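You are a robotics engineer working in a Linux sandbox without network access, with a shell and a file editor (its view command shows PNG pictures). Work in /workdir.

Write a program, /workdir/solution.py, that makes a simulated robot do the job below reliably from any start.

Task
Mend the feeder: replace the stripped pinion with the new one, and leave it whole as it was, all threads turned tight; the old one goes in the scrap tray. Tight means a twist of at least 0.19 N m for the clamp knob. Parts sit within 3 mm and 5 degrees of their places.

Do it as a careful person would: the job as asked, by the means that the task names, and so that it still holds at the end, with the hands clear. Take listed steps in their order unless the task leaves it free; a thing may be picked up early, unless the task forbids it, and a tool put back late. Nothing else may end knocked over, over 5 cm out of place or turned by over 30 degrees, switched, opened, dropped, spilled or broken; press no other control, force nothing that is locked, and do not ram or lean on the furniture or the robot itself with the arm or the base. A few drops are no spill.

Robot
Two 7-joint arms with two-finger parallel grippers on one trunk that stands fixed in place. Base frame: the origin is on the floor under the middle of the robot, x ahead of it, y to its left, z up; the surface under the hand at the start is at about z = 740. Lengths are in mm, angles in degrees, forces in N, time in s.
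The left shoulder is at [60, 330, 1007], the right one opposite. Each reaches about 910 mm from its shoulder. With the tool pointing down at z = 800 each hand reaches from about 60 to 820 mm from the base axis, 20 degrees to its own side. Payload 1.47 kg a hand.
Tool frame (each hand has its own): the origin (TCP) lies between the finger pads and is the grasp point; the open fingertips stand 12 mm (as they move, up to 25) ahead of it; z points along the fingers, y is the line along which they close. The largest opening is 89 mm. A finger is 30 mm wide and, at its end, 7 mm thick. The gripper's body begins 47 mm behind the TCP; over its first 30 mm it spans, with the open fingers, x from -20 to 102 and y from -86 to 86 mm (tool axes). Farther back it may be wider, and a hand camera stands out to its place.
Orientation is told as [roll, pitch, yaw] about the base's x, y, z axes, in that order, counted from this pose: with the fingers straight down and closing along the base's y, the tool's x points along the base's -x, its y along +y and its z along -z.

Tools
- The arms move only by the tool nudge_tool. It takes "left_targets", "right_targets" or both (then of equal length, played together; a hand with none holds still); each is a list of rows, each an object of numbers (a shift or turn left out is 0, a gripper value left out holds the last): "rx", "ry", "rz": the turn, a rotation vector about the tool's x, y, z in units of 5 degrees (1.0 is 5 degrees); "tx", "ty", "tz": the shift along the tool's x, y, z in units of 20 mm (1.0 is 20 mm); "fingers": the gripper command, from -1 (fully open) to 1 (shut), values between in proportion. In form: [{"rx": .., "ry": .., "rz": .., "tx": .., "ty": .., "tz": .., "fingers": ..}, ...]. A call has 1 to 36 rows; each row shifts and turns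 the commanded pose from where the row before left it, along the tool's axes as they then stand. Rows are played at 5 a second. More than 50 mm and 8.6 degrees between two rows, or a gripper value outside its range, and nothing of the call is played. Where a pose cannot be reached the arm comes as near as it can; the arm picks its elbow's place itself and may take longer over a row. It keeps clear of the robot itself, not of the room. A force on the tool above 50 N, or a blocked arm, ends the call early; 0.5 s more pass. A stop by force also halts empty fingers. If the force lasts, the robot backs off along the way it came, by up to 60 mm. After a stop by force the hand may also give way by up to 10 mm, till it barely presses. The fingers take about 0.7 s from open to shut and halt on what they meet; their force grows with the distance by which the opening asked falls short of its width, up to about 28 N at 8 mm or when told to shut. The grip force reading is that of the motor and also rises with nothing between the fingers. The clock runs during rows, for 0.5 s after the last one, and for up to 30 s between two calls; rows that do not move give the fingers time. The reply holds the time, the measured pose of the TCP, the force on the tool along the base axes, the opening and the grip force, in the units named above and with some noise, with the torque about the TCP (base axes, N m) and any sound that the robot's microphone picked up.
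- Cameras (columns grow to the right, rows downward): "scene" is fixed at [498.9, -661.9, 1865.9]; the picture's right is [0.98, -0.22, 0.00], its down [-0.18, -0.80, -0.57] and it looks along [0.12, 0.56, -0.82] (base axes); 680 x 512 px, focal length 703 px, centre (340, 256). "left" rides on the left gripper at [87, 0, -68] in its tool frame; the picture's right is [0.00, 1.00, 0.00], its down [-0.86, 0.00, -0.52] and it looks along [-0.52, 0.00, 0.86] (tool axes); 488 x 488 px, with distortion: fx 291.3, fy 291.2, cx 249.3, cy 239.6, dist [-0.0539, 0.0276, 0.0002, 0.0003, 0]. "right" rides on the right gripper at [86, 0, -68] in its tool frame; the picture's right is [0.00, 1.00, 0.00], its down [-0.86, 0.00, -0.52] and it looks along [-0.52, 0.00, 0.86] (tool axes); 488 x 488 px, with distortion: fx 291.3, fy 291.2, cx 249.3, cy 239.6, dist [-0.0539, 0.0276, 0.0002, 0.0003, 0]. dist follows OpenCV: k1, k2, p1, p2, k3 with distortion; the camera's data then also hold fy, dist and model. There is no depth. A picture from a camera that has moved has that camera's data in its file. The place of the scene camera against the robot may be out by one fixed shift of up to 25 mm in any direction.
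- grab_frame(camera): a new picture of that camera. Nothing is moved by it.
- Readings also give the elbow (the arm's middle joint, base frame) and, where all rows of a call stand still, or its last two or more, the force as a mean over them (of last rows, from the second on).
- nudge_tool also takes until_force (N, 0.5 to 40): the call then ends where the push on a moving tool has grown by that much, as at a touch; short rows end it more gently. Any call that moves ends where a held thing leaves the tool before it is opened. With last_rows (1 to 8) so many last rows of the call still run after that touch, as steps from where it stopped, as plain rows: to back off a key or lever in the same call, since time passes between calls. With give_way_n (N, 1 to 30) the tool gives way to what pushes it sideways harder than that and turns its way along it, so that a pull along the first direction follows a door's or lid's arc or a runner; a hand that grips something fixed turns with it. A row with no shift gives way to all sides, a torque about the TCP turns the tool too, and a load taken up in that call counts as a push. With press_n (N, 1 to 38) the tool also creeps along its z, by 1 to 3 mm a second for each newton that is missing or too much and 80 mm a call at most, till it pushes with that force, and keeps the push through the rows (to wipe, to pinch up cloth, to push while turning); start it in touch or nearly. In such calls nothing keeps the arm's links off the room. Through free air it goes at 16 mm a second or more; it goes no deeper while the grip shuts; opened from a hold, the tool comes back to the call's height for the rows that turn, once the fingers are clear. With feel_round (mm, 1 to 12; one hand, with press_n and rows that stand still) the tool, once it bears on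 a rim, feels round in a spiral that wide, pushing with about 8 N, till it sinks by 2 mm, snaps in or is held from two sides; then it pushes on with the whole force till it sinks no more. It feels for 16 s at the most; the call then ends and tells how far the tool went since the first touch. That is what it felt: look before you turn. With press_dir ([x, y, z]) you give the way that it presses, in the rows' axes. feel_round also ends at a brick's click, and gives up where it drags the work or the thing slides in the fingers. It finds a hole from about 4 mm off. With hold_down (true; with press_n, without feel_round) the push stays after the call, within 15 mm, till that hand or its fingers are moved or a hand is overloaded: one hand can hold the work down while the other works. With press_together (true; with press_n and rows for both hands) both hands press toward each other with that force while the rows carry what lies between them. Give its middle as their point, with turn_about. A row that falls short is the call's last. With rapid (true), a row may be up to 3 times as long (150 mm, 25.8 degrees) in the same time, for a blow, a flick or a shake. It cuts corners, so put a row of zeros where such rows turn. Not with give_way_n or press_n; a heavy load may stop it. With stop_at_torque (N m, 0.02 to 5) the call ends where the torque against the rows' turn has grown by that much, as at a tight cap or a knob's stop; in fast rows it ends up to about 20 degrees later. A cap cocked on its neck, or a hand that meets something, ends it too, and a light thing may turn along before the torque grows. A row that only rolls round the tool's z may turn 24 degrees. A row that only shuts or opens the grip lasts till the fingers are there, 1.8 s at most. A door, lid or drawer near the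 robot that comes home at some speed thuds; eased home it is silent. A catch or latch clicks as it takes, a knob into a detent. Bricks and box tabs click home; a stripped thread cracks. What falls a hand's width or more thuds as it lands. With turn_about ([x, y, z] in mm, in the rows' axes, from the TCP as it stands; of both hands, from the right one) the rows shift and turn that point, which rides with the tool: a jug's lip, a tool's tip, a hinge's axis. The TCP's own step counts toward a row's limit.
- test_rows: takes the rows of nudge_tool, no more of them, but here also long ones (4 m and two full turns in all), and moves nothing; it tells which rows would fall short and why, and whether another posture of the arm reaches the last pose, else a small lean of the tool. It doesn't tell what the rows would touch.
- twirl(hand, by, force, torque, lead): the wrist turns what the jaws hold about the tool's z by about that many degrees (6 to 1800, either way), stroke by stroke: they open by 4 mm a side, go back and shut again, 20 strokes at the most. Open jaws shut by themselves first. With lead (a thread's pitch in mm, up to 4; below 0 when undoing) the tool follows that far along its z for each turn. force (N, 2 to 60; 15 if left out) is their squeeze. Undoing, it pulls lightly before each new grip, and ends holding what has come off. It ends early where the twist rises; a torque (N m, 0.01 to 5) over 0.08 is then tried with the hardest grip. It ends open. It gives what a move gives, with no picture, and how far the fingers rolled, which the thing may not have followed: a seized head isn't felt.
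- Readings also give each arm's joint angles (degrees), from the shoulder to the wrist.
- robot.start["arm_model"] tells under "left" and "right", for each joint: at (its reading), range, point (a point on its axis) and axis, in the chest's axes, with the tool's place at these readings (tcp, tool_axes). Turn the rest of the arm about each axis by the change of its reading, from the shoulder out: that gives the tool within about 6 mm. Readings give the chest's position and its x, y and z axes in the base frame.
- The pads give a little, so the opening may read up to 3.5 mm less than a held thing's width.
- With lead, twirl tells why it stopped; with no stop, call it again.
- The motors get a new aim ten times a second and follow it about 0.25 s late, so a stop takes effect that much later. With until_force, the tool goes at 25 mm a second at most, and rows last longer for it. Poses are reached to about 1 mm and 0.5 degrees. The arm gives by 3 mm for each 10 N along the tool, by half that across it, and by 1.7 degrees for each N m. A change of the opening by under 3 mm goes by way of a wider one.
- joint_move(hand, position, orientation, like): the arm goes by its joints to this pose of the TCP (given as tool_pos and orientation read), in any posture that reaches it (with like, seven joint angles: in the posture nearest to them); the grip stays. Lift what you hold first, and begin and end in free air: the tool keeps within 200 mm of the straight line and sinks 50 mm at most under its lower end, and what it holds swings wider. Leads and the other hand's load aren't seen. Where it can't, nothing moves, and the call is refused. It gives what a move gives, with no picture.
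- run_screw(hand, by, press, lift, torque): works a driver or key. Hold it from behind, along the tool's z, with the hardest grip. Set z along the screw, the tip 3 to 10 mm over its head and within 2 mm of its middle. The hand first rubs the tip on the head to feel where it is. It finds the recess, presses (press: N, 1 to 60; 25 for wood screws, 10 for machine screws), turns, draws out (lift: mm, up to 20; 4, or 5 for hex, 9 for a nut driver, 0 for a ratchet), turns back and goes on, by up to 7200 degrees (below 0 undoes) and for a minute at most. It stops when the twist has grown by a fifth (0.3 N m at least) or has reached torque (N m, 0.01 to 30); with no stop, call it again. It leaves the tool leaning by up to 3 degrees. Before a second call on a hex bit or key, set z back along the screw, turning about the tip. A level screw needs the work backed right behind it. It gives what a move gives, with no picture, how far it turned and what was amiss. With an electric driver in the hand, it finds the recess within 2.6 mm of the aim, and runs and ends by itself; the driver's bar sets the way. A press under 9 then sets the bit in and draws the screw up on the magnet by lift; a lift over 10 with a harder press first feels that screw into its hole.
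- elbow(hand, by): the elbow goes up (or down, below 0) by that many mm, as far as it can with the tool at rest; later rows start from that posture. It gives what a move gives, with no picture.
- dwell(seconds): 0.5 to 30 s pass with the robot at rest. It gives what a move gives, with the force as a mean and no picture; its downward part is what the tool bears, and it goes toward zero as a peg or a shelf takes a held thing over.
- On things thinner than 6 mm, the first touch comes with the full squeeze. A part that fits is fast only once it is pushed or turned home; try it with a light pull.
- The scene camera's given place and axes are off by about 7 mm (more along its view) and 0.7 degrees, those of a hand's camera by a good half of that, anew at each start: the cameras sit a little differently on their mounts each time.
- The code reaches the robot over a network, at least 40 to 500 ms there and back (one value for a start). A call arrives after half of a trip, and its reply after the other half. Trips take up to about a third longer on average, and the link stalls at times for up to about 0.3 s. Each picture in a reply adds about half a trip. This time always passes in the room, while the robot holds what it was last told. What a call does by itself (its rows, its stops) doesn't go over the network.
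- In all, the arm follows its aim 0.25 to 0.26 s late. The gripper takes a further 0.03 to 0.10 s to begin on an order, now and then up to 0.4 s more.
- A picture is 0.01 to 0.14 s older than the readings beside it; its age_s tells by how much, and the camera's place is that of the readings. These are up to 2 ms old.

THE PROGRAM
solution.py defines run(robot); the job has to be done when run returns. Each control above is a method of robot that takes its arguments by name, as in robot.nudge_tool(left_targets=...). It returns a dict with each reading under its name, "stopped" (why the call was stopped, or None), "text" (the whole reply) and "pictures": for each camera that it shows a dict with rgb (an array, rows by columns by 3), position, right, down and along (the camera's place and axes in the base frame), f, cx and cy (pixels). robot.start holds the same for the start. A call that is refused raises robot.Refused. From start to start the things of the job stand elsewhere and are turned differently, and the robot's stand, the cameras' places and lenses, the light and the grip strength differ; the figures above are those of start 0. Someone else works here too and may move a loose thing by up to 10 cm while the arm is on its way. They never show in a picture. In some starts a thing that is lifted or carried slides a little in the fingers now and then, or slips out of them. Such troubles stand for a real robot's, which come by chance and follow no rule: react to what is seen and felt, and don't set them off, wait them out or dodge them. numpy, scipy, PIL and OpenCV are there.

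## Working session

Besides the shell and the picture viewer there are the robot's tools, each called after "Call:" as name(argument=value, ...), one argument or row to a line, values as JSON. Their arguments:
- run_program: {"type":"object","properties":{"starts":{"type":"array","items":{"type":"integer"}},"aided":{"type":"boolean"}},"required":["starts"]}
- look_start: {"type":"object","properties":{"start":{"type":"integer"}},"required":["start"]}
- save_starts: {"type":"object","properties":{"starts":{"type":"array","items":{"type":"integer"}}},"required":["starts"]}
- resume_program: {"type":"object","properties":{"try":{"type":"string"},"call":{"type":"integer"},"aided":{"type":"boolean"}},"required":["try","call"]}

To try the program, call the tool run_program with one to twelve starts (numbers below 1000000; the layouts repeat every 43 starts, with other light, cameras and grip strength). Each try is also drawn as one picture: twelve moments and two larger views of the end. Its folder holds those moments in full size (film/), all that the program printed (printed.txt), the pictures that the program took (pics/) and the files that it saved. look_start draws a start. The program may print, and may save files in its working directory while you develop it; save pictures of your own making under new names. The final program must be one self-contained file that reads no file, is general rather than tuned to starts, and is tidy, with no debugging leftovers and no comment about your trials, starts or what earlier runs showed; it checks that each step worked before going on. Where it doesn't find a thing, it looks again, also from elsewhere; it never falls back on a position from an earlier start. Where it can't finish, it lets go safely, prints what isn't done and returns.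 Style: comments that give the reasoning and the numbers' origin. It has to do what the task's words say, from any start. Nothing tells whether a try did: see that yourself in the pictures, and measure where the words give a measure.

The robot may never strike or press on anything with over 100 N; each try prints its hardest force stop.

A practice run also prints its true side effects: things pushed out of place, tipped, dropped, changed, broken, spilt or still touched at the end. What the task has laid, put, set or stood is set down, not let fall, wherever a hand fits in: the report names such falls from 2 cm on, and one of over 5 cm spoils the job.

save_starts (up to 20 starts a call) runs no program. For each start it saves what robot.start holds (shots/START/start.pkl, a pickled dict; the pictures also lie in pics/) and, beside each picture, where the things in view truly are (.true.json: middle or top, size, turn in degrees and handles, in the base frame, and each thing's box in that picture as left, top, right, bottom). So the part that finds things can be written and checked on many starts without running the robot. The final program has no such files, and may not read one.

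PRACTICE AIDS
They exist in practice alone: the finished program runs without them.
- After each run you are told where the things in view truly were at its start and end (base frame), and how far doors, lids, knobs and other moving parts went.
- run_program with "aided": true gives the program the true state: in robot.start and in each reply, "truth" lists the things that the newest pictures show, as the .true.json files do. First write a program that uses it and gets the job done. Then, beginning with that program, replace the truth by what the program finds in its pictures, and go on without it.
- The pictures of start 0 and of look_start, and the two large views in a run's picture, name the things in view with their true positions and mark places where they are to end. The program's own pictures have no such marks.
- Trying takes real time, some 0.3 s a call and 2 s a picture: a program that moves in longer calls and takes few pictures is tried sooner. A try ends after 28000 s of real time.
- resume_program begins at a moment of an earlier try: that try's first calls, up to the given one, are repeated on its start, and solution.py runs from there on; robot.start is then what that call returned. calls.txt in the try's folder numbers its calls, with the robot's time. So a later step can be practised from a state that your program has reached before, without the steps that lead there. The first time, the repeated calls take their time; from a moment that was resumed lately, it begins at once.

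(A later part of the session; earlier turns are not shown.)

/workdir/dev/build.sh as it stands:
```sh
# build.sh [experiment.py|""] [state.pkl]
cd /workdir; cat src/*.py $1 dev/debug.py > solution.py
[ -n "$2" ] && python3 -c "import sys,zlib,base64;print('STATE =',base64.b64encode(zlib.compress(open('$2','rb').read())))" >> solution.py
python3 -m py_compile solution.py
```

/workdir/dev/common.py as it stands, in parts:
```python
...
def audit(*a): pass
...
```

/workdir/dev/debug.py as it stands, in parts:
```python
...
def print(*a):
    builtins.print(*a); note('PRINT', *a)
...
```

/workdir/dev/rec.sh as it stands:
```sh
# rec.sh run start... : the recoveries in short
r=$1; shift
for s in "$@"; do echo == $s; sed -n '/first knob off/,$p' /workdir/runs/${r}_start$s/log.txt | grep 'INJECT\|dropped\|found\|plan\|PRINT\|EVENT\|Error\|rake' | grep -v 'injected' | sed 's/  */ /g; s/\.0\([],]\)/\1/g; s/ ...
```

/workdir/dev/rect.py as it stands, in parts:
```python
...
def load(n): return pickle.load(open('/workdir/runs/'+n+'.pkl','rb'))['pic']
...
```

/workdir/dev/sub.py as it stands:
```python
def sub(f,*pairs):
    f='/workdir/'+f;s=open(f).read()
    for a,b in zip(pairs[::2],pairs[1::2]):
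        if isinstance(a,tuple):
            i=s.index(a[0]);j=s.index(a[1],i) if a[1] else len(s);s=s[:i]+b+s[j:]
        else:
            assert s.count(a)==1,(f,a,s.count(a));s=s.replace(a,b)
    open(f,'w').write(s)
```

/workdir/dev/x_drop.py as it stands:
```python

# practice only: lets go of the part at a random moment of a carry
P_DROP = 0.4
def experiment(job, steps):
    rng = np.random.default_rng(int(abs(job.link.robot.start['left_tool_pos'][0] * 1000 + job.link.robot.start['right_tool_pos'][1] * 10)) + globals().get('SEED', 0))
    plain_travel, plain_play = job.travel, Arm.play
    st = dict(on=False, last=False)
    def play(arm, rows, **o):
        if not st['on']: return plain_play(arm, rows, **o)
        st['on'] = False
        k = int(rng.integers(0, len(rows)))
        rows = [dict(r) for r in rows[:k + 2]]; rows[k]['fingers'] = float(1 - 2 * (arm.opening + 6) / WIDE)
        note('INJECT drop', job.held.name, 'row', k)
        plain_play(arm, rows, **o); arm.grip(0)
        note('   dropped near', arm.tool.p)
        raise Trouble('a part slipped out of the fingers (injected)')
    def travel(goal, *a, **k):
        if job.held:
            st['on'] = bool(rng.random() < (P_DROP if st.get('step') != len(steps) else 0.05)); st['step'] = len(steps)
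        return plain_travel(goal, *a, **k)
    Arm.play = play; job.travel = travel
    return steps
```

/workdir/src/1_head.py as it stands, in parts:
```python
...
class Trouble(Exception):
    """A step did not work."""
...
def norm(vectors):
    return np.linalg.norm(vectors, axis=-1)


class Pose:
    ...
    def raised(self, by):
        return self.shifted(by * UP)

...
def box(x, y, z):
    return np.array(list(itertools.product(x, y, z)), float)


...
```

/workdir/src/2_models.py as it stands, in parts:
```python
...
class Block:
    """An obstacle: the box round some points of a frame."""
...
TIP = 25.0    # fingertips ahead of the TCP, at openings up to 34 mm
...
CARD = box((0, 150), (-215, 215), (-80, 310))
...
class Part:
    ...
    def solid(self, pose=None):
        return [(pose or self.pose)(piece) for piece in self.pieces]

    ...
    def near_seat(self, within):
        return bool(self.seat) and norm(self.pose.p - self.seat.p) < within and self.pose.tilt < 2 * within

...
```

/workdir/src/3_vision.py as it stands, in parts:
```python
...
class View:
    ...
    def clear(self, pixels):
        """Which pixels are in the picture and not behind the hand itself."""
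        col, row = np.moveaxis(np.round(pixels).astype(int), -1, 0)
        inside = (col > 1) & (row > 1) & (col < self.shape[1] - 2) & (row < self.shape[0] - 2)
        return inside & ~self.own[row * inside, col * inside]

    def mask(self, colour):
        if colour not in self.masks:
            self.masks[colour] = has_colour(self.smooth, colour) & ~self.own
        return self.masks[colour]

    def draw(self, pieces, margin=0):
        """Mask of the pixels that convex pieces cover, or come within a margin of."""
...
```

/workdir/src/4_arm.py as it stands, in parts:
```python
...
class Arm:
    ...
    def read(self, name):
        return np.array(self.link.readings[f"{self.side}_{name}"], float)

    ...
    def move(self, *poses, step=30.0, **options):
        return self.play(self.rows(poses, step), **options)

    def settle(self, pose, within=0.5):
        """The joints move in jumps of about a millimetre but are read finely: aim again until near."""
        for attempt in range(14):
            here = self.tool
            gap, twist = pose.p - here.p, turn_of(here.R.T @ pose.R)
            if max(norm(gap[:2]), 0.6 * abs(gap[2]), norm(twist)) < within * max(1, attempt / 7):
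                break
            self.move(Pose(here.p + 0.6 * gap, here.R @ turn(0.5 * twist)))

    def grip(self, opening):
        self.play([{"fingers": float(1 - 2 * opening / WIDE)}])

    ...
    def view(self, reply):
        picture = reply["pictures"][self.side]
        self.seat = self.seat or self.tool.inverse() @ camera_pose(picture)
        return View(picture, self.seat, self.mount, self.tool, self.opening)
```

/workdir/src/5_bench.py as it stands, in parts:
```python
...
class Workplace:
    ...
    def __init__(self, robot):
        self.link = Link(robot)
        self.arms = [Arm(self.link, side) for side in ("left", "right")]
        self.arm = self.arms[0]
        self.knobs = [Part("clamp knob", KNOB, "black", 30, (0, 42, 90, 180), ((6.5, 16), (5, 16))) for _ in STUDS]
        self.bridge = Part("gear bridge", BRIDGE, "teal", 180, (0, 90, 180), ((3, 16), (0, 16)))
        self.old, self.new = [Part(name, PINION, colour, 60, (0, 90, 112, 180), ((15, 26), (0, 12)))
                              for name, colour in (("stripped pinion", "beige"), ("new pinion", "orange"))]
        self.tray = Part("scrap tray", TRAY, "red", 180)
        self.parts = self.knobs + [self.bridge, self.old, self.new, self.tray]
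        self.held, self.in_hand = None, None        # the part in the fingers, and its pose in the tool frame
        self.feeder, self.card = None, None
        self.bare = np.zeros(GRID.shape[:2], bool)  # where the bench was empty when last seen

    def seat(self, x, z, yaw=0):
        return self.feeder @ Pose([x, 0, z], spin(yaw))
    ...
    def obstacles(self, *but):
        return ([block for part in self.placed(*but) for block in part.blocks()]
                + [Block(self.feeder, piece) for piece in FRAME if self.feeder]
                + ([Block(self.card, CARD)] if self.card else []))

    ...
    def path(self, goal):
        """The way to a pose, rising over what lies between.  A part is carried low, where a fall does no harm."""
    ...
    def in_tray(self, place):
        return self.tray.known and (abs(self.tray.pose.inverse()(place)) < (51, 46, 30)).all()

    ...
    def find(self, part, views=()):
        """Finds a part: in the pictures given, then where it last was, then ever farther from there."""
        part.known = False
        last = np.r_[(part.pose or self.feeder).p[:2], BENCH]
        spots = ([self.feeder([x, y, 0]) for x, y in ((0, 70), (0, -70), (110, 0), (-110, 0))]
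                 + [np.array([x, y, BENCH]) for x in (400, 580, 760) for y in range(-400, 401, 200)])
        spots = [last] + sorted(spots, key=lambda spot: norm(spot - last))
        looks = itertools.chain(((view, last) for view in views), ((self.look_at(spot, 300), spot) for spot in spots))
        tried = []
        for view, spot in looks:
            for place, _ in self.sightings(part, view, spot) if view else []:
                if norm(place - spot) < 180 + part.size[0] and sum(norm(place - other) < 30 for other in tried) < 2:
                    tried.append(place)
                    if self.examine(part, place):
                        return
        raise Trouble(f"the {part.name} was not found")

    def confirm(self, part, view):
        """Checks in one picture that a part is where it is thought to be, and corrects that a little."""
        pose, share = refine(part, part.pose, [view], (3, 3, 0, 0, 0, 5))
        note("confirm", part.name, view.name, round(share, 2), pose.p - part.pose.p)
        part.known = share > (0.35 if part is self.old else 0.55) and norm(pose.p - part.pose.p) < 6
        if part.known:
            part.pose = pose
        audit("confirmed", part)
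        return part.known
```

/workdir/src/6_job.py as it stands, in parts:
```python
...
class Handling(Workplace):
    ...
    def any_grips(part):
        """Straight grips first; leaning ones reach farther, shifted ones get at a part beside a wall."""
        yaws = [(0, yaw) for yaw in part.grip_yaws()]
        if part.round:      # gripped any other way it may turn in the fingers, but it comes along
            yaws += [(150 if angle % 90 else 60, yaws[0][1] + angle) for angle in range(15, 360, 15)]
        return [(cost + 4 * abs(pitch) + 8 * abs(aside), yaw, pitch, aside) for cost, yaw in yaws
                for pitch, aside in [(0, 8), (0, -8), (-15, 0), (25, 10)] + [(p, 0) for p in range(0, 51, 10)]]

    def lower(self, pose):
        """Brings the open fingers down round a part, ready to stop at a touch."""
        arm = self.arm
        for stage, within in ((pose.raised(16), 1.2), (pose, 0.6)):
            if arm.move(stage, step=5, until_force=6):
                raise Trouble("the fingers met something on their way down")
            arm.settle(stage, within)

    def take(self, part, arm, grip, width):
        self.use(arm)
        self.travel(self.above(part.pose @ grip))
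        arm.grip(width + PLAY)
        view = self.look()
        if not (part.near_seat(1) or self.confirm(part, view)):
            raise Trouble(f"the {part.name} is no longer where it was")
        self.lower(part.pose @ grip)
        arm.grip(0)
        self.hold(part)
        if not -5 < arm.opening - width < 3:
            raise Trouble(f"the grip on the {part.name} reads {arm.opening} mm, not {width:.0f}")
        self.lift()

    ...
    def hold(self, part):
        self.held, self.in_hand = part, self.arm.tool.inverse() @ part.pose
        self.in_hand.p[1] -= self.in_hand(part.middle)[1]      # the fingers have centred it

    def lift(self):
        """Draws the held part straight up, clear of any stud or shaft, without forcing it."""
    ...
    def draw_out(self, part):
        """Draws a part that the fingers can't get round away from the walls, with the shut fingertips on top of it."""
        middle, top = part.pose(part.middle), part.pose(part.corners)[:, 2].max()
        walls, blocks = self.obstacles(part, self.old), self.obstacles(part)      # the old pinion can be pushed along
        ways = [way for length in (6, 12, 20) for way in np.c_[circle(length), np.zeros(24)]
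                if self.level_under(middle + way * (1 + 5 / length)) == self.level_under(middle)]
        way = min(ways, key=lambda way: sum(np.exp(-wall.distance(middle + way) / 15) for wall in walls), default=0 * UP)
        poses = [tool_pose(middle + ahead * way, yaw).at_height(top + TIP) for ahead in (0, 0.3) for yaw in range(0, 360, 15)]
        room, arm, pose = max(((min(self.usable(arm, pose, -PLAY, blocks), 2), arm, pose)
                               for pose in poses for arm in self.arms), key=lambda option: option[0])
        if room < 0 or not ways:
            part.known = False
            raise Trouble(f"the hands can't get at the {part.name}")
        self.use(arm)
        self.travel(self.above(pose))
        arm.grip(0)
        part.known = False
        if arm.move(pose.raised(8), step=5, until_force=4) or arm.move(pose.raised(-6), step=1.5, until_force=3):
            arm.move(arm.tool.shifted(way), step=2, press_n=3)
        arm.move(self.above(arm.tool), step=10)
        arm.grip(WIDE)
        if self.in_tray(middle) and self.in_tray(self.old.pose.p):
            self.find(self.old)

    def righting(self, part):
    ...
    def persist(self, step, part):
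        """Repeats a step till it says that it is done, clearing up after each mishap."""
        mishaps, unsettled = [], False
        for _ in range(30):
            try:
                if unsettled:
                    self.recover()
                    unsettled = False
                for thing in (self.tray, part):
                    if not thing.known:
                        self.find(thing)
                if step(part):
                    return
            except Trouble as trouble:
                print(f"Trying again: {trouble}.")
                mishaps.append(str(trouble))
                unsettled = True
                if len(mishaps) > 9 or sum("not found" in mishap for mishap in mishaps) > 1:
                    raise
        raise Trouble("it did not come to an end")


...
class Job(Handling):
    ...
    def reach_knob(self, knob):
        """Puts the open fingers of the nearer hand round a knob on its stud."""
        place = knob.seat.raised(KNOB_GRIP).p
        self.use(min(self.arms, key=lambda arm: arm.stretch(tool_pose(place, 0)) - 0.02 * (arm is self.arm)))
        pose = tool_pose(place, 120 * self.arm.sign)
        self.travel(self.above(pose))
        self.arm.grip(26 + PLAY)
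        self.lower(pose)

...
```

```bash
cd /workdir && python3 - <<'E'
import sys; sys.path.insert(0,'dev')
from sub import sub
sub('src/4_arm.py',
'''            if max(norm(gap[:2]), 0.6 * abs(gap[2]), norm(twist)) < within * max(1, attempt / 7):
                break
''','''            near = max(norm(gap[:2]), 0.6 * abs(gap[2]), norm(twist)) < within * max(1, attempt / 7)
            if near or norm(self.read("contact_force")) > 5:
                break
''')
sub('src/5_bench.py',
'''# where the bench was empty when last seen
''','''# where the bench was empty when last seen
        self.bumps = []                             # where the fingertips have lately met something unseen
''',
'''                + ([Block(self.card, CARD)] if self.card else []))''','''                + ([Block(self.card, CARD)] if self.card else []) + self.bumps)''',
("        part.known = share > (0.35","        audit(\"confirmed\""),
'''        shape = view.draw(part.solid()) & ~view.own
        filled = np.count_nonzero(shape & view.mask(part.colour)) / (np.count_nonzero(shape) + 1)
        outlined = share > (0.35 if part is self.old else 0.55) and norm(pose.p - part.pose.p) < 6
        if outlined:
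            part.pose = pose
        part.known = outlined or filled > 0.85      # in deep shade the outline is faint
''')
sub('src/6_job.py',
'''                raise Trouble("the fingers met something on their way down")
''','''                self.bumps += [Block(arm.tool, box((-12, 12), (side * (arm.opening / 2 + 4),), (TIP, TIP + 8)))
                               for side in (-1, 1)]
                part.known = False
                raise Trouble(f"the fingers met something on their way down to the {part.name}")
''',
"def lower(self, pose):","def lower(self, part, pose):",
"self.lower(part.pose @ grip)","self.lower(part, part.pose @ grip)",
"self.lower(pose)","self.lower(knob, pose)",
'''      # the fingers have centred it
''','''      # the fingers have centred it
        self.bumps.clear()
''',
'''        return [(cost + 4 * abs(pitch) + 8 * abs(aside), yaw, pitch, aside) for cost, yaw in yaws
                for pitch, aside in [(0, 8), (0, -8), (-15, 0), (25, 10)] + [(p, 0) for p in range(0, 51, 10)]]
''','''        shift = 8 if part.round else 33
        return [(cost + 4 * abs(pitch) + 8 * abs(aside), yaw, pitch, aside) for cost, yaw in yaws
                for pitch, aside in [(0, shift), (0, -shift), (-15, 0), (25, 10)] + [(p, 0) for p in range(0, 51, 10)]]
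''',
'''        walls, blocks = self.obstacles(part, self.old), self.obstacles(part)      # the old pinion can be pushed along
''','''        walls = self.obstacles(part, self.old)      # the old pinion can be pushed along
        self.bumps.clear()
        blocks = self.obstacles(part)
''',
'''        if room < 0 or not ways:
            part.known = False
''','''        part.known = False
        if room < 0 or not ways or part.near_seat(9):
''',
'''        arm.grip(0)
        part.known = False
        if arm.move(pose.raised(8)''','''        arm.grip(0)
        if arm.move(pose.raised(8)''',
'''        if self.in_tray(middle) and self.in_tray(self.old.pose.p):
            self.find(self.old)
''','''        for thing in (self.tray, self.old):      # these may have come along
            if self.in_tray(middle) and self.in_tray(thing.pose.p):
                self.find(thing)
''',
'''                if step(part):
                    return
''','''                if step(part):
                    return self.bumps.clear()
''')
E
sh dev/build.sh dev/x_drop.py
```

```text
(no output)
```

Call:
run_program(
  starts=[4,6,8,10,12,13,15,16,17,19,21,22],
  aided=true,
)

```text
start 4: the program ran to its end; ended at 1652 s after 452 calls; force stops 0; side effects: none; picture: runs/018_start4/film.png
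truly, at the start (base frame, mm): new pinion middle [484.0, -90.0, 753.0], turned 30.0 degrees; gear bridge middle [605.0, -100.0, 836.0], turned -90.0 degrees; clamp knob middle [605.0, -34.0, 843.0], turned -90.0 degrees; clamp knob middle [605.0, -166.0, 843.0], turned -90.0 degrees; stripped pinion middle [605.0, -70.0, 811.0], turned -90.0 degrees; scrap tray top [525.0, -242.0, 744.0], turned -58.0 degrees; scrap tray middle [525.0, -242.0, 755.0], turned -58.0 degrees
truly, at the end (base frame, mm): new pinion middle [605.0, -70.0, 811.0], turned 30.0 degrees; gear bridge middle [606.0, -100.0, 836.0], turned -90.0 degrees; clamp knob middle [605.0, -34.0, 843.0], turned -56.0 degrees; clamp knob middle [605.0, -166.0, 843.0], turned 139.0 degrees; stripped pinion middle [525.0, -243.0, 757.0], turned -90.0 degrees; scrap tray top [525.0, -242.0, 744.0], turned -58.0 degrees; terminal block middle [555.0, 410.0, 751.0], turned -85.0 degrees; yellow relay middle [555.0, 295.0, 753.0], turned -84.0 degrees; scrap tray middle [525.0, -242.0, 755.0], turned -58.0 degrees
Trying again: a part slipped out of the fingers (injected).
Trying again: a part slipped out of the fingers (injected).
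The feeder is mended.

start 6: the program ran to its end; ended at 1452 s after 441 calls; force stops 0; side effects: none; picture: runs/018_start6/film.png
truly, at the start (base frame, mm): new pinion middle [535.0, 43.0, 753.0], turned -84.0 degrees; gear bridge middle [655.0, 0.0, 836.0], turned -90.0 degrees; clamp knob middle [655.0, 66.0, 843.0], turned -90.0 degrees; clamp knob middle [655.0, -66.0, 843.0], turned -90.0 degrees; stripped pinion middle [655.0, 30.0, 811.0], turned -90.0 degrees; scrap tray top [720.0, -227.0, 744.0], turned -122.0 degrees; yellow relay middle [605.0, 395.0, 753.0], turned -84.0 degrees; pad packet middle [725.0, 260.0, 751.0], turned -101.0 degrees
truly, at the end (base frame, mm): new pinion middle [655.0, 30.0, 811.0], turned -90.0 degrees; gear bridge middle [655.0, -1.0, 836.0], turned -90.0 degrees; clamp knob middle [655.0, 66.0, 843.0], turned -154.0 degrees; clamp knob middle [655.0, -66.0, 843.0], turned -27.0 degrees; stripped pinion middle [721.0, -227.0, 757.0], turned -60.0 degrees; scrap tray top [720.0, -227.0, 744.0], turned -122.0 degrees; yellow relay middle [605.0, 395.0, 753.0], turned -84.0 degrees; terminal block middle [605.0, 455.0, 751.0], turned -94.0 degrees; terminal block middle [605.0, 510.0, 751.0], turned -85.0 degrees
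Trying again: a part slipped out of the fingers (injected).
Trying again: a part slipped out of the fingers (injected).
Trying again: a part slipped out of the fingers (injected).
Trying again: the fingers met something on their way down to the stripped pinion.
Trying again: a part slipped out of the fingers (injected).
Trying again: the clamp knob is no longer where it was.
Trying again: a part slipped out of the fingers (injected).
The feeder is mended.

start 8: the program ran to its end; ended at 1797 s after 558 calls; force stops 0; side effects: none; picture: runs/018_start8/film.png
truly, at the start (base frame, mm): new pinion middle [738.0, 118.0, 753.0], turned 46.0 degrees; gear bridge middle [655.0, 50.0, 836.0], turned -90.0 degrees; clamp knob middle [655.0, 116.0, 843.0], turned -90.0 degrees; clamp knob middle [655.0, -16.0, 843.0], turned -90.0 degrees; stripped pinion middle [655.0, 80.0, 811.0], turned -90.0 degrees; scrap tray top [677.0, -160.0, 744.0], turned -121.0 degrees; scrap tray middle [677.0, -160.0, 755.0], turned -121.0 degrees
truly, at the end (base frame, mm): new pinion middle [655.0, 80.0, 811.0], turned 30.0 degrees; gear bridge middle [655.0, 50.0, 836.0], turned -90.0 degrees; clamp knob middle [655.0, 116.0, 843.0], turned -43.0 degrees; clamp knob middle [655.0, -16.0, 843.0], turned -21.0 degrees; stripped pinion middle [678.0, -161.0, 757.0], turned -90.0 degrees; scrap tray top [677.0, -160.0, 744.0], turned -121.0 degrees
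Trying again: a part slipped out of the fingers (injected).
Trying again: a part slipped out of the fingers (injected).
Trying again: the fingers met something on their way down to the stripped pinion.
Trying again: a part slipped out of the fingers (injected).
Trying again: a part slipped out of the fingers (injected).
The feeder is mended.

start 10: the program ran to its end; ended at 922 s after 315 calls; force stops 0; side effects: fd knob1 on the floor; picture: runs/018_start10/film.png
truly, at the start (base frame, mm): new pinion middle [533.0, 83.0, 753.0], turned -13.0 degrees; gear bridge middle [655.0, 50.0, 836.0], turned -90.0 degrees; clamp knob middle [655.0, 116.0, 843.0], turned -90.0 degrees; clamp knob middle [655.0, -16.0, 843.0], turned -90.0 degrees; stripped pinion middle [655.0, 80.0, 811.0], turned -90.0 degrees; scrap tray top [604.0, -107.0, 744.0], turned -102.0 degrees; scrap tray middle [604.0, -107.0, 755.0], turned -102.0 degrees
truly, at the end (base frame, mm): new pinion middle [533.0, 83.0, 753.0], turned -13.0 degrees; gear bridge middle [655.0, 50.0, 836.0], turned -90.0 degrees; clamp knob middle [655.0, 116.0, 843.0], turned -90.0 degrees; stripped pinion middle [655.0, 80.0, 811.0], turned -90.0 degrees; scrap tray top [604.0, -107.0, 744.0], turned -102.0 degrees; yellow relay middle [605.0, 445.0, 753.0], turned -84.0 degrees; terminal block middle [605.0, 505.0, 751.0], turned -94.0 degrees; terminal block middle [605.0, 560.0, 751.0], turned -85.0 degrees
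Trying again: a part slipped out of the fingers (injected).
Trying again: the clamp knob was not found.
Trying again: the clamp knob was not found.
Stopped because the clamp knob was not found. Not done: taking the first knob off; taking the second knob off; taking the bridge off; putting the old pinion in the tray; fitting the new pinion; putting the bridge back; tightening the first knob; tightening the second knob; a last look at the tray; moving the hands clear.

start 12: the program ran to its end; ended at 1210 s after 353 calls; force stops 0; side effects: none; picture: runs/018_start12/film.png
truly, at the start (base frame, mm): new pinion middle [639.0, 179.0, 753.0], turned -48.0 degrees; gear bridge middle [655.0, 50.0, 836.0], turned -90.0 degrees; clamp knob middle [655.0, 116.0, 843.0], turned -90.0 degrees; clamp knob middle [655.0, -16.0, 843.0], turned -90.0 degrees; stripped pinion middle [655.0, 80.0, 811.0], turned -90.0 degrees; scrap tray top [658.0, -156.0, 744.0], turned -112.0 degrees; scrap tray middle [658.0, -156.0, 755.0], turned -112.0 degrees
truly, at the end (base frame, mm): new pinion middle [655.0, 80.0, 811.0], turned -30.0 degrees; gear bridge middle [655.0, 50.0, 836.0], turned -90.0 degrees; clamp knob middle [655.0, 116.0, 843.0], turned 55.0 degrees; clamp knob middle [655.0, -16.0, 843.0], turned -15.0 degrees; stripped pinion middle [658.0, -156.0, 757.0], turned -90.0 degrees; scrap tray top [658.0, -156.0, 744.0], turned -112.0 degrees; yellow relay middle [605.0, 445.0, 753.0], turned -84.0 degrees; terminal block middle [605.0, 505.0, 751.0], turned -94.0 degrees; terminal block middle [605.0, 560.0, 751.0], turned -85.0 degrees
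Trying again: a part slipped out of the fingers (injected).
Trying again: a part slipped out of the fingers (injected).
Trying again: the gear bridge is no longer where it was.
The feeder is mended.

start 13: the program ran to its end; ended at 2127 s after 703 calls; force stops 0; side effects: none; picture: runs/018_start13/film.png
truly, at the start (base frame, mm): new pinion middle [457.0, -46.0, 753.0], turned -176.0 degrees; gear bridge middle [605.0, 0.0, 836.0], turned -90.0 degrees; clamp knob middle [605.0, 66.0, 843.0], turned -90.0 degrees; clamp knob middle [605.0, -66.0, 843.0], turned -90.0 degrees; stripped pinion middle [605.0, 30.0, 811.0], turned -90.0 degrees; scrap tray top [562.0, -235.0, 744.0], turned -123.0 degrees; scrap tray middle [562.0, -235.0, 755.0], turned -123.0 degrees
truly, at the end (base frame, mm): new pinion middle [605.0, 30.0, 811.0], turned 150.0 degrees; gear bridge middle [605.0, 0.0, 836.0], turned -90.0 degrees; clamp knob middle [605.0, 66.0, 843.0], turned -124.0 degrees; clamp knob middle [605.0, -66.0, 843.0], turned 85.0 degrees; stripped pinion middle [559.0, -234.0, 757.0], turned -110.0 degrees; scrap tray top [561.0, -236.0, 744.0], turned -123.0 degrees; scrap tray middle [561.0, -236.0, 755.0], turned -123.0 degrees; clip packet middle [635.0, -460.0, 751.0], turned -1.0 degrees
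Trying again: a part slipped out of the fingers (injected).
Trying again: a part slipped out of the fingers (injected).
Trying again: a part slipped out of the fingers (injected).
Trying again: a part slipped out of the fingers (injected).
Trying again: a part slipped out of the fingers (injected).
The feeder is mended.

start 15: the program ran to its end; ended at 1262 s after 380 calls; force stops 0; side effects: none; picture: runs/018_start15/film.png
truly, at the start (base frame, mm): new pinion middle [427.0, 146.0, 753.0], turned 95.0 degrees; gear bridge middle [655.0, -50.0, 836.0], turned -90.0 degrees; clamp knob middle [655.0, 16.0, 843.0], turned -90.0 degrees; clamp knob middle [655.0, -116.0, 843.0], turned -90.0 degrees; stripped pinion middle [655.0, -20.0, 811.0], turned -90.0 degrees; scrap tray top [515.0, -122.0, 744.0], turned -92.0 degrees; scrap tray middle [515.0, -122.0, 755.0], turned -92.0 degrees; yellow relay middle [605.0, 345.0, 753.0], turned -84.0 degrees; pad packet middle [725.0, 210.0, 751.0], turned -100.0 degrees; terminal block middle [605.0, 405.0, 751.0], turned -94.0 degrees; terminal block middle [605.0, 460.0, 751.0], turned -85.0 degrees
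truly, at the end (base frame, mm): new pinion middle [655.0, -20.0, 811.0], turned 90.0 degrees; gear bridge middle [655.0, -50.0, 836.0], turned -89.0 degrees; clamp knob middle [655.0, 16.0, 843.0], turned -105.0 degrees; clamp knob middle [655.0, -116.0, 843.0], turned -22.0 degrees; stripped pinion middle [516.0, -122.0, 757.0], turned -90.0 degrees; scrap tray top [515.0, -122.0, 744.0], turned -92.0 degrees; terminal block middle [605.0, 405.0, 751.0], turned -94.0 degrees; yellow relay middle [605.0, 345.0, 753.0], turned -84.0 degrees; terminal block middle [605.0, 460.0, 751.0], turned -85.0 degrees; scrap tray middle [515.0, -122.0, 755.0], turned -92.0 degrees
Trying again: a part slipped out of the fingers (injected).
Trying again: a part slipped out of the fingers (injected).
Trying again: a part slipped out of the fingers (injected).
The feeder is mended.

start 16: the program ran to its end; ended at 1407 s after 460 calls; force stops 0; side effects: none; picture: runs/018_start16/film.png
truly, at the start (base frame, mm): new pinion middle [714.0, 59.0, 753.0], turned -150.0 degrees; gear bridge middle [605.0, 100.0, 836.0], turned -90.0 degrees; clamp knob middle [605.0, 166.0, 843.0], turned -90.0 degrees; clamp knob middle [605.0, 34.0, 843.0], turned -90.0 degrees; stripped pinion middle [605.0, 130.0, 811.0], turned -90.0 degrees; scrap tray top [632.0, -102.0, 744.0], turned -99.0 degrees; scrap tray middle [632.0, -102.0, 755.0], turned -99.0 degrees; pad packet middle [675.0, 360.0, 751.0], turned -100.0 degrees
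truly, at the end (base frame, mm): new pinion middle [605.0, 130.0, 811.0], turned -150.0 degrees; gear bridge middle [605.0, 100.0, 836.0], turned -90.0 degrees; clamp knob middle [605.0, 166.0, 843.0], turned -48.0 degrees; clamp knob middle [605.0, 34.0, 843.0], turned -122.0 degrees; stripped pinion middle [632.0, -101.0, 756.0], turned -23.0 degrees; scrap tray top [632.0, -103.0, 744.0], turned -99.0 degrees; yellow relay middle [555.0, 495.0, 753.0], turned -84.0 degrees; terminal block middle [555.0, 555.0, 751.0], turned -94.0 degrees; clip packet middle [635.0, -360.0, 751.0], turned -1.0 degrees; terminal block middle [555.0, 610.0, 751.0], turned -85.0 degrees
Trying again: a part slipped out of the fingers (injected).
Trying again: a part slipped out of the fingers (injected).
Trying again: a part slipped out of the fingers (injected).
Trying again: a part slipped out of the fingers.
Trying again: a part slipped out of the fingers.
The feeder is mended.

start 17: the program ran to its end; ended at 1468 s after 458 calls; force stops 0; side effects: none; picture: runs/018_start17/film.png
truly, at the start (base frame, mm): new pinion middle [585.0, 69.0, 753.0], turned -36.0 degrees; gear bridge middle [605.0, -100.0, 836.0], turned -90.0 degrees; clamp knob middle [605.0, -34.0, 843.0], turned -90.0 degrees; clamp knob middle [605.0, -166.0, 843.0], turned -90.0 degrees; stripped pinion middle [605.0, -70.0, 811.0], turned -90.0 degrees; scrap tray top [603.0, -340.0, 744.0], turned -96.0 degrees; scrap tray middle [603.0, -340.0, 755.0], turned -96.0 degrees; yellow relay middle [555.0, 295.0, 753.0], turned -84.0 degrees
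truly, at the end (base frame, mm): new pinion middle [605.0, -70.0, 811.0], turned -30.0 degrees; gear bridge middle [604.0, -100.0, 836.0], turned -90.0 degrees; clamp knob middle [605.0, -34.0, 843.0], turned -172.0 degrees; clamp knob middle [605.0, -166.0, 843.0], turned -23.0 degrees; stripped pinion middle [603.0, -339.0, 757.0], turned 74.0 degrees; scrap tray top [603.0, -340.0, 744.0], turned -96.0 degrees; terminal block middle [555.0, 410.0, 751.0], turned -85.0 degrees; terminal block middle [555.0, 355.0, 751.0], turned -94.0 degrees; yellow relay middle [555.0, 295.0, 753.0], turned -84.0 degrees; scrap tray middle [603.0, -340.0, 755.0], turned -96.0 degrees
Trying again: a part slipped out of the fingers (injected).
Trying again: a part slipped out of the fingers (injected).
Trying again: a part slipped out of the fingers (injected).
Trying again: the new pinion is no longer where it was.
Trying again: a part slipped out of the fingers (injected).
Trying again: the gear bridge is no longer where it was.
Trying again: the clamp knob is no longer where it was.
The feeder is mended.

start 19: the program ran to its end; ended at 760 s after 272 calls; force stops 0; side effects: none; picture: runs/018_start19/film.png
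truly, at the start (base frame, mm): new pinion middle [670.0, 97.0, 753.0], turned 43.0 degrees; gear bridge middle [605.0, -50.0, 836.0], turned -90.0 degrees; clamp knob middle [605.0, 16.0, 843.0], turned -90.0 degrees; clamp knob middle [605.0, -116.0, 843.0], turned -90.0 degrees; stripped pinion middle [605.0, -20.0, 811.0], turned -90.0 degrees; scrap tray top [511.0, -266.0, 744.0], turned -82.0 degrees; scrap tray middle [511.0, -266.0, 755.0], turned -82.0 degrees
truly, at the end (base frame, mm): scrap tray top [511.0, -266.0, 744.0], turned -82.0 degrees; scrap tray middle [511.0, -266.0, 755.0], turned -82.0 degrees; terminal block middle [555.0, 405.0, 751.0], turned -94.0 degrees; yellow relay middle [555.0, 345.0, 753.0], turned -84.0 degrees; terminal block middle [555.0, 460.0, 751.0], turned -85.0 degrees; clip packet middle [635.0, -510.0, 751.0], turned -1.0 degrees
Trying again: a part slipped out of the fingers (injected).
Trying again: the clamp knob was not found.
Trying again: the clamp knob was not found.
Stopped because the clamp knob was not found. Not done: taking the first knob off; taking the second knob off; taking the bridge off; putting the old pinion in the tray; fitting the new pinion; putting the bridge back; tightening the first knob; tightening the second knob; a last look at the tray; moving the hands clear.

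start 21: the program ran to its end; ended at 2005 s after 652 calls; force stops 0; side effects: none; picture: runs/018_start21/film.png
truly, at the start (base frame, mm): new pinion middle [682.0, 105.0, 753.0], turned 40.0 degrees; gear bridge middle [655.0, -50.0, 836.0], turned -90.0 degrees; clamp knob middle [655.0, 16.0, 843.0], turned -90.0 degrees; clamp knob middle [655.0, -116.0, 843.0], turned -90.0 degrees; stripped pinion middle [655.0, -20.0, 811.0], turned -90.0 degrees; scrap tray top [515.0, -120.0, 744.0], turned -104.0 degrees; scrap tray middle [515.0, -120.0, 755.0], turned -104.0 degrees; yellow relay middle [605.0, 345.0, 753.0], turned -84.0 degrees; pad packet middle [725.0, 210.0, 751.0], turned -100.0 degrees; terminal block middle [605.0, 405.0, 751.0], turned -94.0 degrees
truly, at the end (base frame, mm): new pinion middle [592.0, -124.0, 752.0], turned -117.0 degrees; gear bridge middle [540.0, 120.0, 748.0], turned -120.0 degrees; clamp knob middle [550.0, -10.0, 748.0], turned -15.0 degrees; stripped pinion middle [517.0, -120.0, 757.0], turned -90.0 degrees; scrap tray top [515.0, -120.0, 744.0], turned -104.0 degrees; terminal block middle [605.0, 405.0, 751.0], turned -94.0 degrees; yellow relay middle [605.0, 345.0, 753.0], turned -84.0 degrees; terminal block middle [605.0, 460.0, 751.0], turned -85.0 degrees; scrap tray middle [515.0, -120.0, 755.0], turned -104.0 degrees
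Trying again: a part slipped out of the fingers (injected).
Trying again: a part slipped out of the fingers (injected).
Stopped because it did not come to an end. Not done: fitting the new pinion; putting the bridge back; tightening the first knob; tightening the second knob; a last look at the tray; moving the hands clear.

start 22: the program ran to its end; ended at 1730 s after 604 calls; force stops 0; side effects: none; picture: runs/018_start22/film.png
truly, at the start (base frame, mm): new pinion middle [597.0, 236.0, 753.0], turned 111.0 degrees; gear bridge middle [605.0, 0.0, 836.0], turned -90.0 degrees; clamp knob middle [605.0, 66.0, 843.0], turned -90.0 degrees; clamp knob middle [605.0, -66.0, 843.0], turned -90.0 degrees; stripped pinion middle [605.0, 30.0, 811.0], turned -90.0 degrees; scrap tray top [672.0, -201.0, 744.0], turned -86.0 degrees
truly, at the end (base frame, mm): new pinion middle [605.0, 30.0, 811.0], turned -150.0 degrees; gear bridge middle [605.0, -1.0, 836.0], turned -90.0 degrees; clamp knob middle [605.0, 66.0, 843.0], turned -128.0 degrees; clamp knob middle [605.0, -66.0, 843.0], turned 54.0 degrees; stripped pinion middle [674.0, -201.0, 757.0], turned -92.0 degrees; scrap tray top [672.0, -201.0, 744.0], turned -86.0 degrees; yellow relay middle [555.0, 395.0, 753.0], turned -84.0 degrees; terminal block middle [555.0, 455.0, 751.0], turned -94.0 degrees; terminal block middle [555.0, 510.0, 751.0], turned -85.0 degrees; clip packet middle [635.0, -460.0, 751.0], turned -1.0 degrees
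Trying again: a part slipped out of the fingers (injected).
Trying again: a part slipped out of the fingers (injected).
Trying again: a part slipped out of the fingers (injected).
Trying again: a part slipped out of the fingers (injected).
Trying again: a part slipped out of the fingers (injected).
The feeder is mended.
```

```bash
cd /workdir; sh dev/rec.sh 018 10 19 21 | cut -c1-130 | head -36; cd dev; python3 - <<'E'
import glob,pickle
for s in (10,19):
  seen=set()
  for f in sorted(glob.glob(f'../runs/018_start{s}/v*.pkl')):
    d=pickle.load(open(f,'rb'))
    for t in d['truth'] or []:
        if 'knob' in t['name'] and 'centre' in t and t['centre'][2]<840 and str(t['centre']) not in seen: seen.add(str(t['centre']));print(s,f[-8:],t['centre'],t['tilt'])
E
```

```text
== 10
64 INJECT drop knob row 2
66 dropped near [609.1 -15. 877.4]
176 PRINT Trying again: the knob was not found.
310 PRINT Trying again: the knob was not found.
310 PRINT Stopped because the knob was not found. Not done: taking the first knob off; taking the second knob off; taking the brid
== 19
68 INJECT drop knob row 0
70 dropped near [ 598.1 -115.4 905.8]
170 PRINT Trying again: the knob was not found.
269 PRINT Trying again: the knob was not found.
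269 PRINT Stopped because the knob was not found. Not done: taking the first knob off; taking the second knob off; taking the brid
== 21
94 INJECT drop knob row 2
96 dropped near [628.6 36.9 882.2]
148 found knob true ([422, 175, 753], -48, 90) err [ 0.2 0. -0.1] yaw 0.4 tilt 90.1
148 plan bridge 56 right [655.06 -49.79 856.19 0. -0. 0. -90.04] [ 540. 120. 768. 0. -0. 0. -120.04]
167 plan pinion 97 right [ 655.08 -19.79 838.19 0. -0. 0. -120.04] [ 515.86 -120.06 784. 0. -0. 0. -120.04]
186 plan new pinion 151 left [681.45 105.32 780. 0. -0. 0. 130.37] [655.08 -19.79 838.19 0. -0. 0. 119.96]
195 INJECT drop new pinion row 10
197 dropped near [654.8 -18.6 883.5]
210 found new pinion true ([592, -114, 753], -112, 90) err [-0.3 -0.4 0.4] yaw 29.3 tilt 88.6
226 found new pinion true ([592, -124, 752], -116, 107) err [0.3 0.1 0.1] yaw -20.3 tilt 107.9
244 found new pinion true ([592, -124, 752], -116, 107) err [0.1 0.2 0.2] yaw -20.5 tilt 106.8
259 found new pinion true ([592, -124, 752], -116, 107) err [0.2 0.1 0.8] yaw -20.3 tilt 107.1
274 found new pinion true ([592, -124, 752], -116, 107) err [0.2 0.2 1.1] yaw -20.5 tilt 106.8
289 found new pinion true ([592, -124, 752], -116, 107) err [0.1 0.1 0.7] yaw -20.1 tilt 106.5
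305 found new pinion true ([592, -124, 752], -116, 107) err [0.3 0.2 0.6] yaw -20.3 tilt 106.7
320 found new pinion true ([592, -124, 752], -116, 107) err [0.2 0.3 0.4] yaw -20.2 tilt 106.6
336 found new pinion true ([592, -124, 752], -116, 107) err [0.2 0.2 0.6] yaw -20.2 tilt 106.6
352 found new pinion true ([592, -124, 752], -116, 107) err [ 0.2 -0. 0.7] yaw -20.5 tilt 107.0
367 found new pinion true ([592, -124, 752], -116, 107) err [0. 0.1 0.6] yaw -20.0 tilt 106.2
382 found new pinion true ([592, -124, 752], -116, 107) err [0.2 0.1 0.8] yaw -20.2 tilt 106.5
397 found new pinion true ([592, -124, 752], -116, 107) err [0.4 0.2 0.8] yaw -20.4 tilt 106.5
413 found new pinion true ([592, -124, 752], -116, 107) err [0.2 0. 0.4] yaw -20.3 tilt 106.8
429 found new pinion true ([592, -124, 752], -117, 107) err [ 0.1 -0.1 0.7] yaw -19.4 tilt 106.6
10 v017.pkl [1942.0, -1295.0, 13.0] 90
```

```bash
cd /workdir && sh dev/rec.sh 018 6 8 | grep -B3 -A2 'met some' | cut -c1-140; sh dev/rec.sh 018 17 | grep -B2 -A1 'no longer' | grep -v plan| cut -c1-140; sh dev/rec.sh 018 13 | grep 'found\|INJ' | cut -c1-110;  sh dev/rec.sh 018 16 | grep -B1 -A3 'EVENT' | grep -v 'PRINT'| cut -c1-140
```

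```text
149 dropped near [570.5 -64.1 824.3]
162 found bridge true ([592, -41, 759], -81, 8) err [ 0.3 0.6 -0. ] yaw 0.2 tilt 8.4
162 plan pinion 157 right [ 660.45 30. 840.28 0. -10. 0. -179.98] [ 725.95 -227.38 786.22 0. -10. 0. -179.98]
171 PRINT Trying again: the fingers met something on their way down to the pinion.
190 found pinion true ([655, 30, 811], -90, 0) err [-0.1 0. 0.1] yaw -0.6 tilt 0.0
190 plan pinion 168 right [ 657.64 25.25 840.28 -8.71 -4.91 0. -240.57] [ 725.19 -230.17 786.22 -5.09 -8.61 0. -210.57]
--
140 dropped near [610. 83. 861.4]
153 found bridge true ([572, 89, 748], -86, 0) err [-0.2 0.1 0. ] yaw -0.6 tilt 0.0
153 plan pinion 183 right [ 660.57 80.22 839.87 -0.01 -10. 0. -180.04] [ 682.17 -159.97 786.22 -0.01 -10. 0. -180.04]
161 PRINT Trying again: the fingers met something on their way down to the pinion.
180 found pinion true ([655, 80, 811], -90, 0) err [-0.5 0.1 -0.4] yaw -0.1 tilt 0.0
180 plan pinion 290 right [654.53 81.92 841.27 20. -0.05 0. -90.13] [ 676.7 -158.18 787.62 20. -0.05 0. -90.13]
174 PRINT Trying again: the new pinion is no longer where it was.
186 found new pinion true ([589, 73, 753], -35, 0) err [-0.2 0.3 0. ] yaw -0.1 tilt 0.0
--
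238 PRINT Trying again: the bridge is no longer where it was.
250 found bridge true ([538, 33, 748], -88, 0) err [0.2 0.5 0. ] yaw 0.2 tilt 0.0
--
301 found knob true ([501, 158, 753], -143, 90) err [ 0.3 -0.5 0.1] yaw 13.0 tilt 90.0
305 PRINT Trying again: the knob is no longer where it was.
321 found knob true ([501, 158, 753], -143, 90) err [-0.3 -0.2 0.1] yaw 3.0 tilt 90.0
68 INJECT drop knob row 7
83 found knob true ([600, -168, 748], 155, 0) err [-0.4 0.3 0. ] yaw -11.0 tilt 0.0
137 INJECT drop pinion row 1
160 found pinion true ([605, 26, 833], -113, 19) err [ 0.4 -0.7 -0.5] yaw -28.7 tilt 18.9
188 INJECT drop new pinion row 6
203 found new pinion true ([529, 1, 752], -105, 103) err [-0.2 0. 0.6] yaw 13.6 tilt 102.3
234 found new pinion true ([460, -14, 752], 106, 103) err [-0.3 0.1 0.1] yaw 13.1 tilt 103.1
262 found new pinion true ([466, -81, 752], 106, 103) err [-0.4 0. 0.6] yaw 12.8 tilt 102.8
291 found new pinion true ([480, -145, 752], 106, 103) err [0.5 0.2 0.8] yaw 12.9 tilt 102.5
327 found new pinion true ([440, -201, 752], 106, 103) err [0.3 0.2 0.4] yaw 13.6 tilt 103.2
356 found new pinion true ([490, -150, 752], 107, 103) err [0.4 0.2 0.5] yaw 12.0 tilt 103.6
386 found new pinion true ([444, -201, 752], 106, 103) err [0.7 0.2 0.5] yaw 13.2 tilt 103.3
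414 found new pinion true ([485, -145, 752], 106, 103) err [-0.3 -0.5 0.5] yaw 12.2 tilt 103.7
423 INJECT drop new pinion row 4
438 found new pinion true ([411, -240, 753], 129, 0) err [-0. 0.3 0. ] yaw -0.2 tilt 0.0
563 INJECT drop knob row 8
578 found knob true ([632, -56, 810], 92, 47) err [-0.2 0.2 -1.3] yaw 8.0 tilt 42.0
598 found knob true ([638, -67, 811], 65, 90) err [-0.3 -0.8 -0.2] yaw 5.0 tilt 90.0
636 found knob true ([506, -65, 753], -142, 90) err [ 0. 1.4 -0.8] yaw 12.3 tilt 84.5
662 found knob true ([513, -120, 748], 106, 0) err [-0.2 -0. 0. ] yaw 14.0 tilt 0.0
242 plan bridge 3 left [ 445.32 -153.56 768. 0. -0. 0. 89.72] [604.89 100.26 856.16 0. -0. 0. 89.94]
255 EVENT stopped in row 9 (left hand): the held thing left the tool; the commanded pose is now the measured one
268 found bridge true ([475, -102, 748], -84, 0) err [-0.3 -0. 0. ] yaw -0.2 tilt 0.0
268 plan bridge 4 left [ 474.72 -102.04 768. 0. -0. 0. 95.75] [604.89 100.26 856.16 0. -0. 0. 89.94]
--
317 plan knob 94 left [490.86 58.45 769.21 51.21 -9.03 0. 260. ] [457.31 138.12 766.41 -27.57 4.86 0. 260. ]
327 EVENT stopped in row 13 (left hand): the held thing left the tool; the commanded pose is now the measured one
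343 found knob true ([463, 129, 753], 36, 90) err [ 0.2 -0.2 0.1] yaw 4.0 tilt 90.0
343 plan knob 118 right [ 453.82 140.04 769.21 -39.83 -33.42 0. -230. ] [ 488.56 64.8 766.41 21.45 18. -0. -230. ]
```

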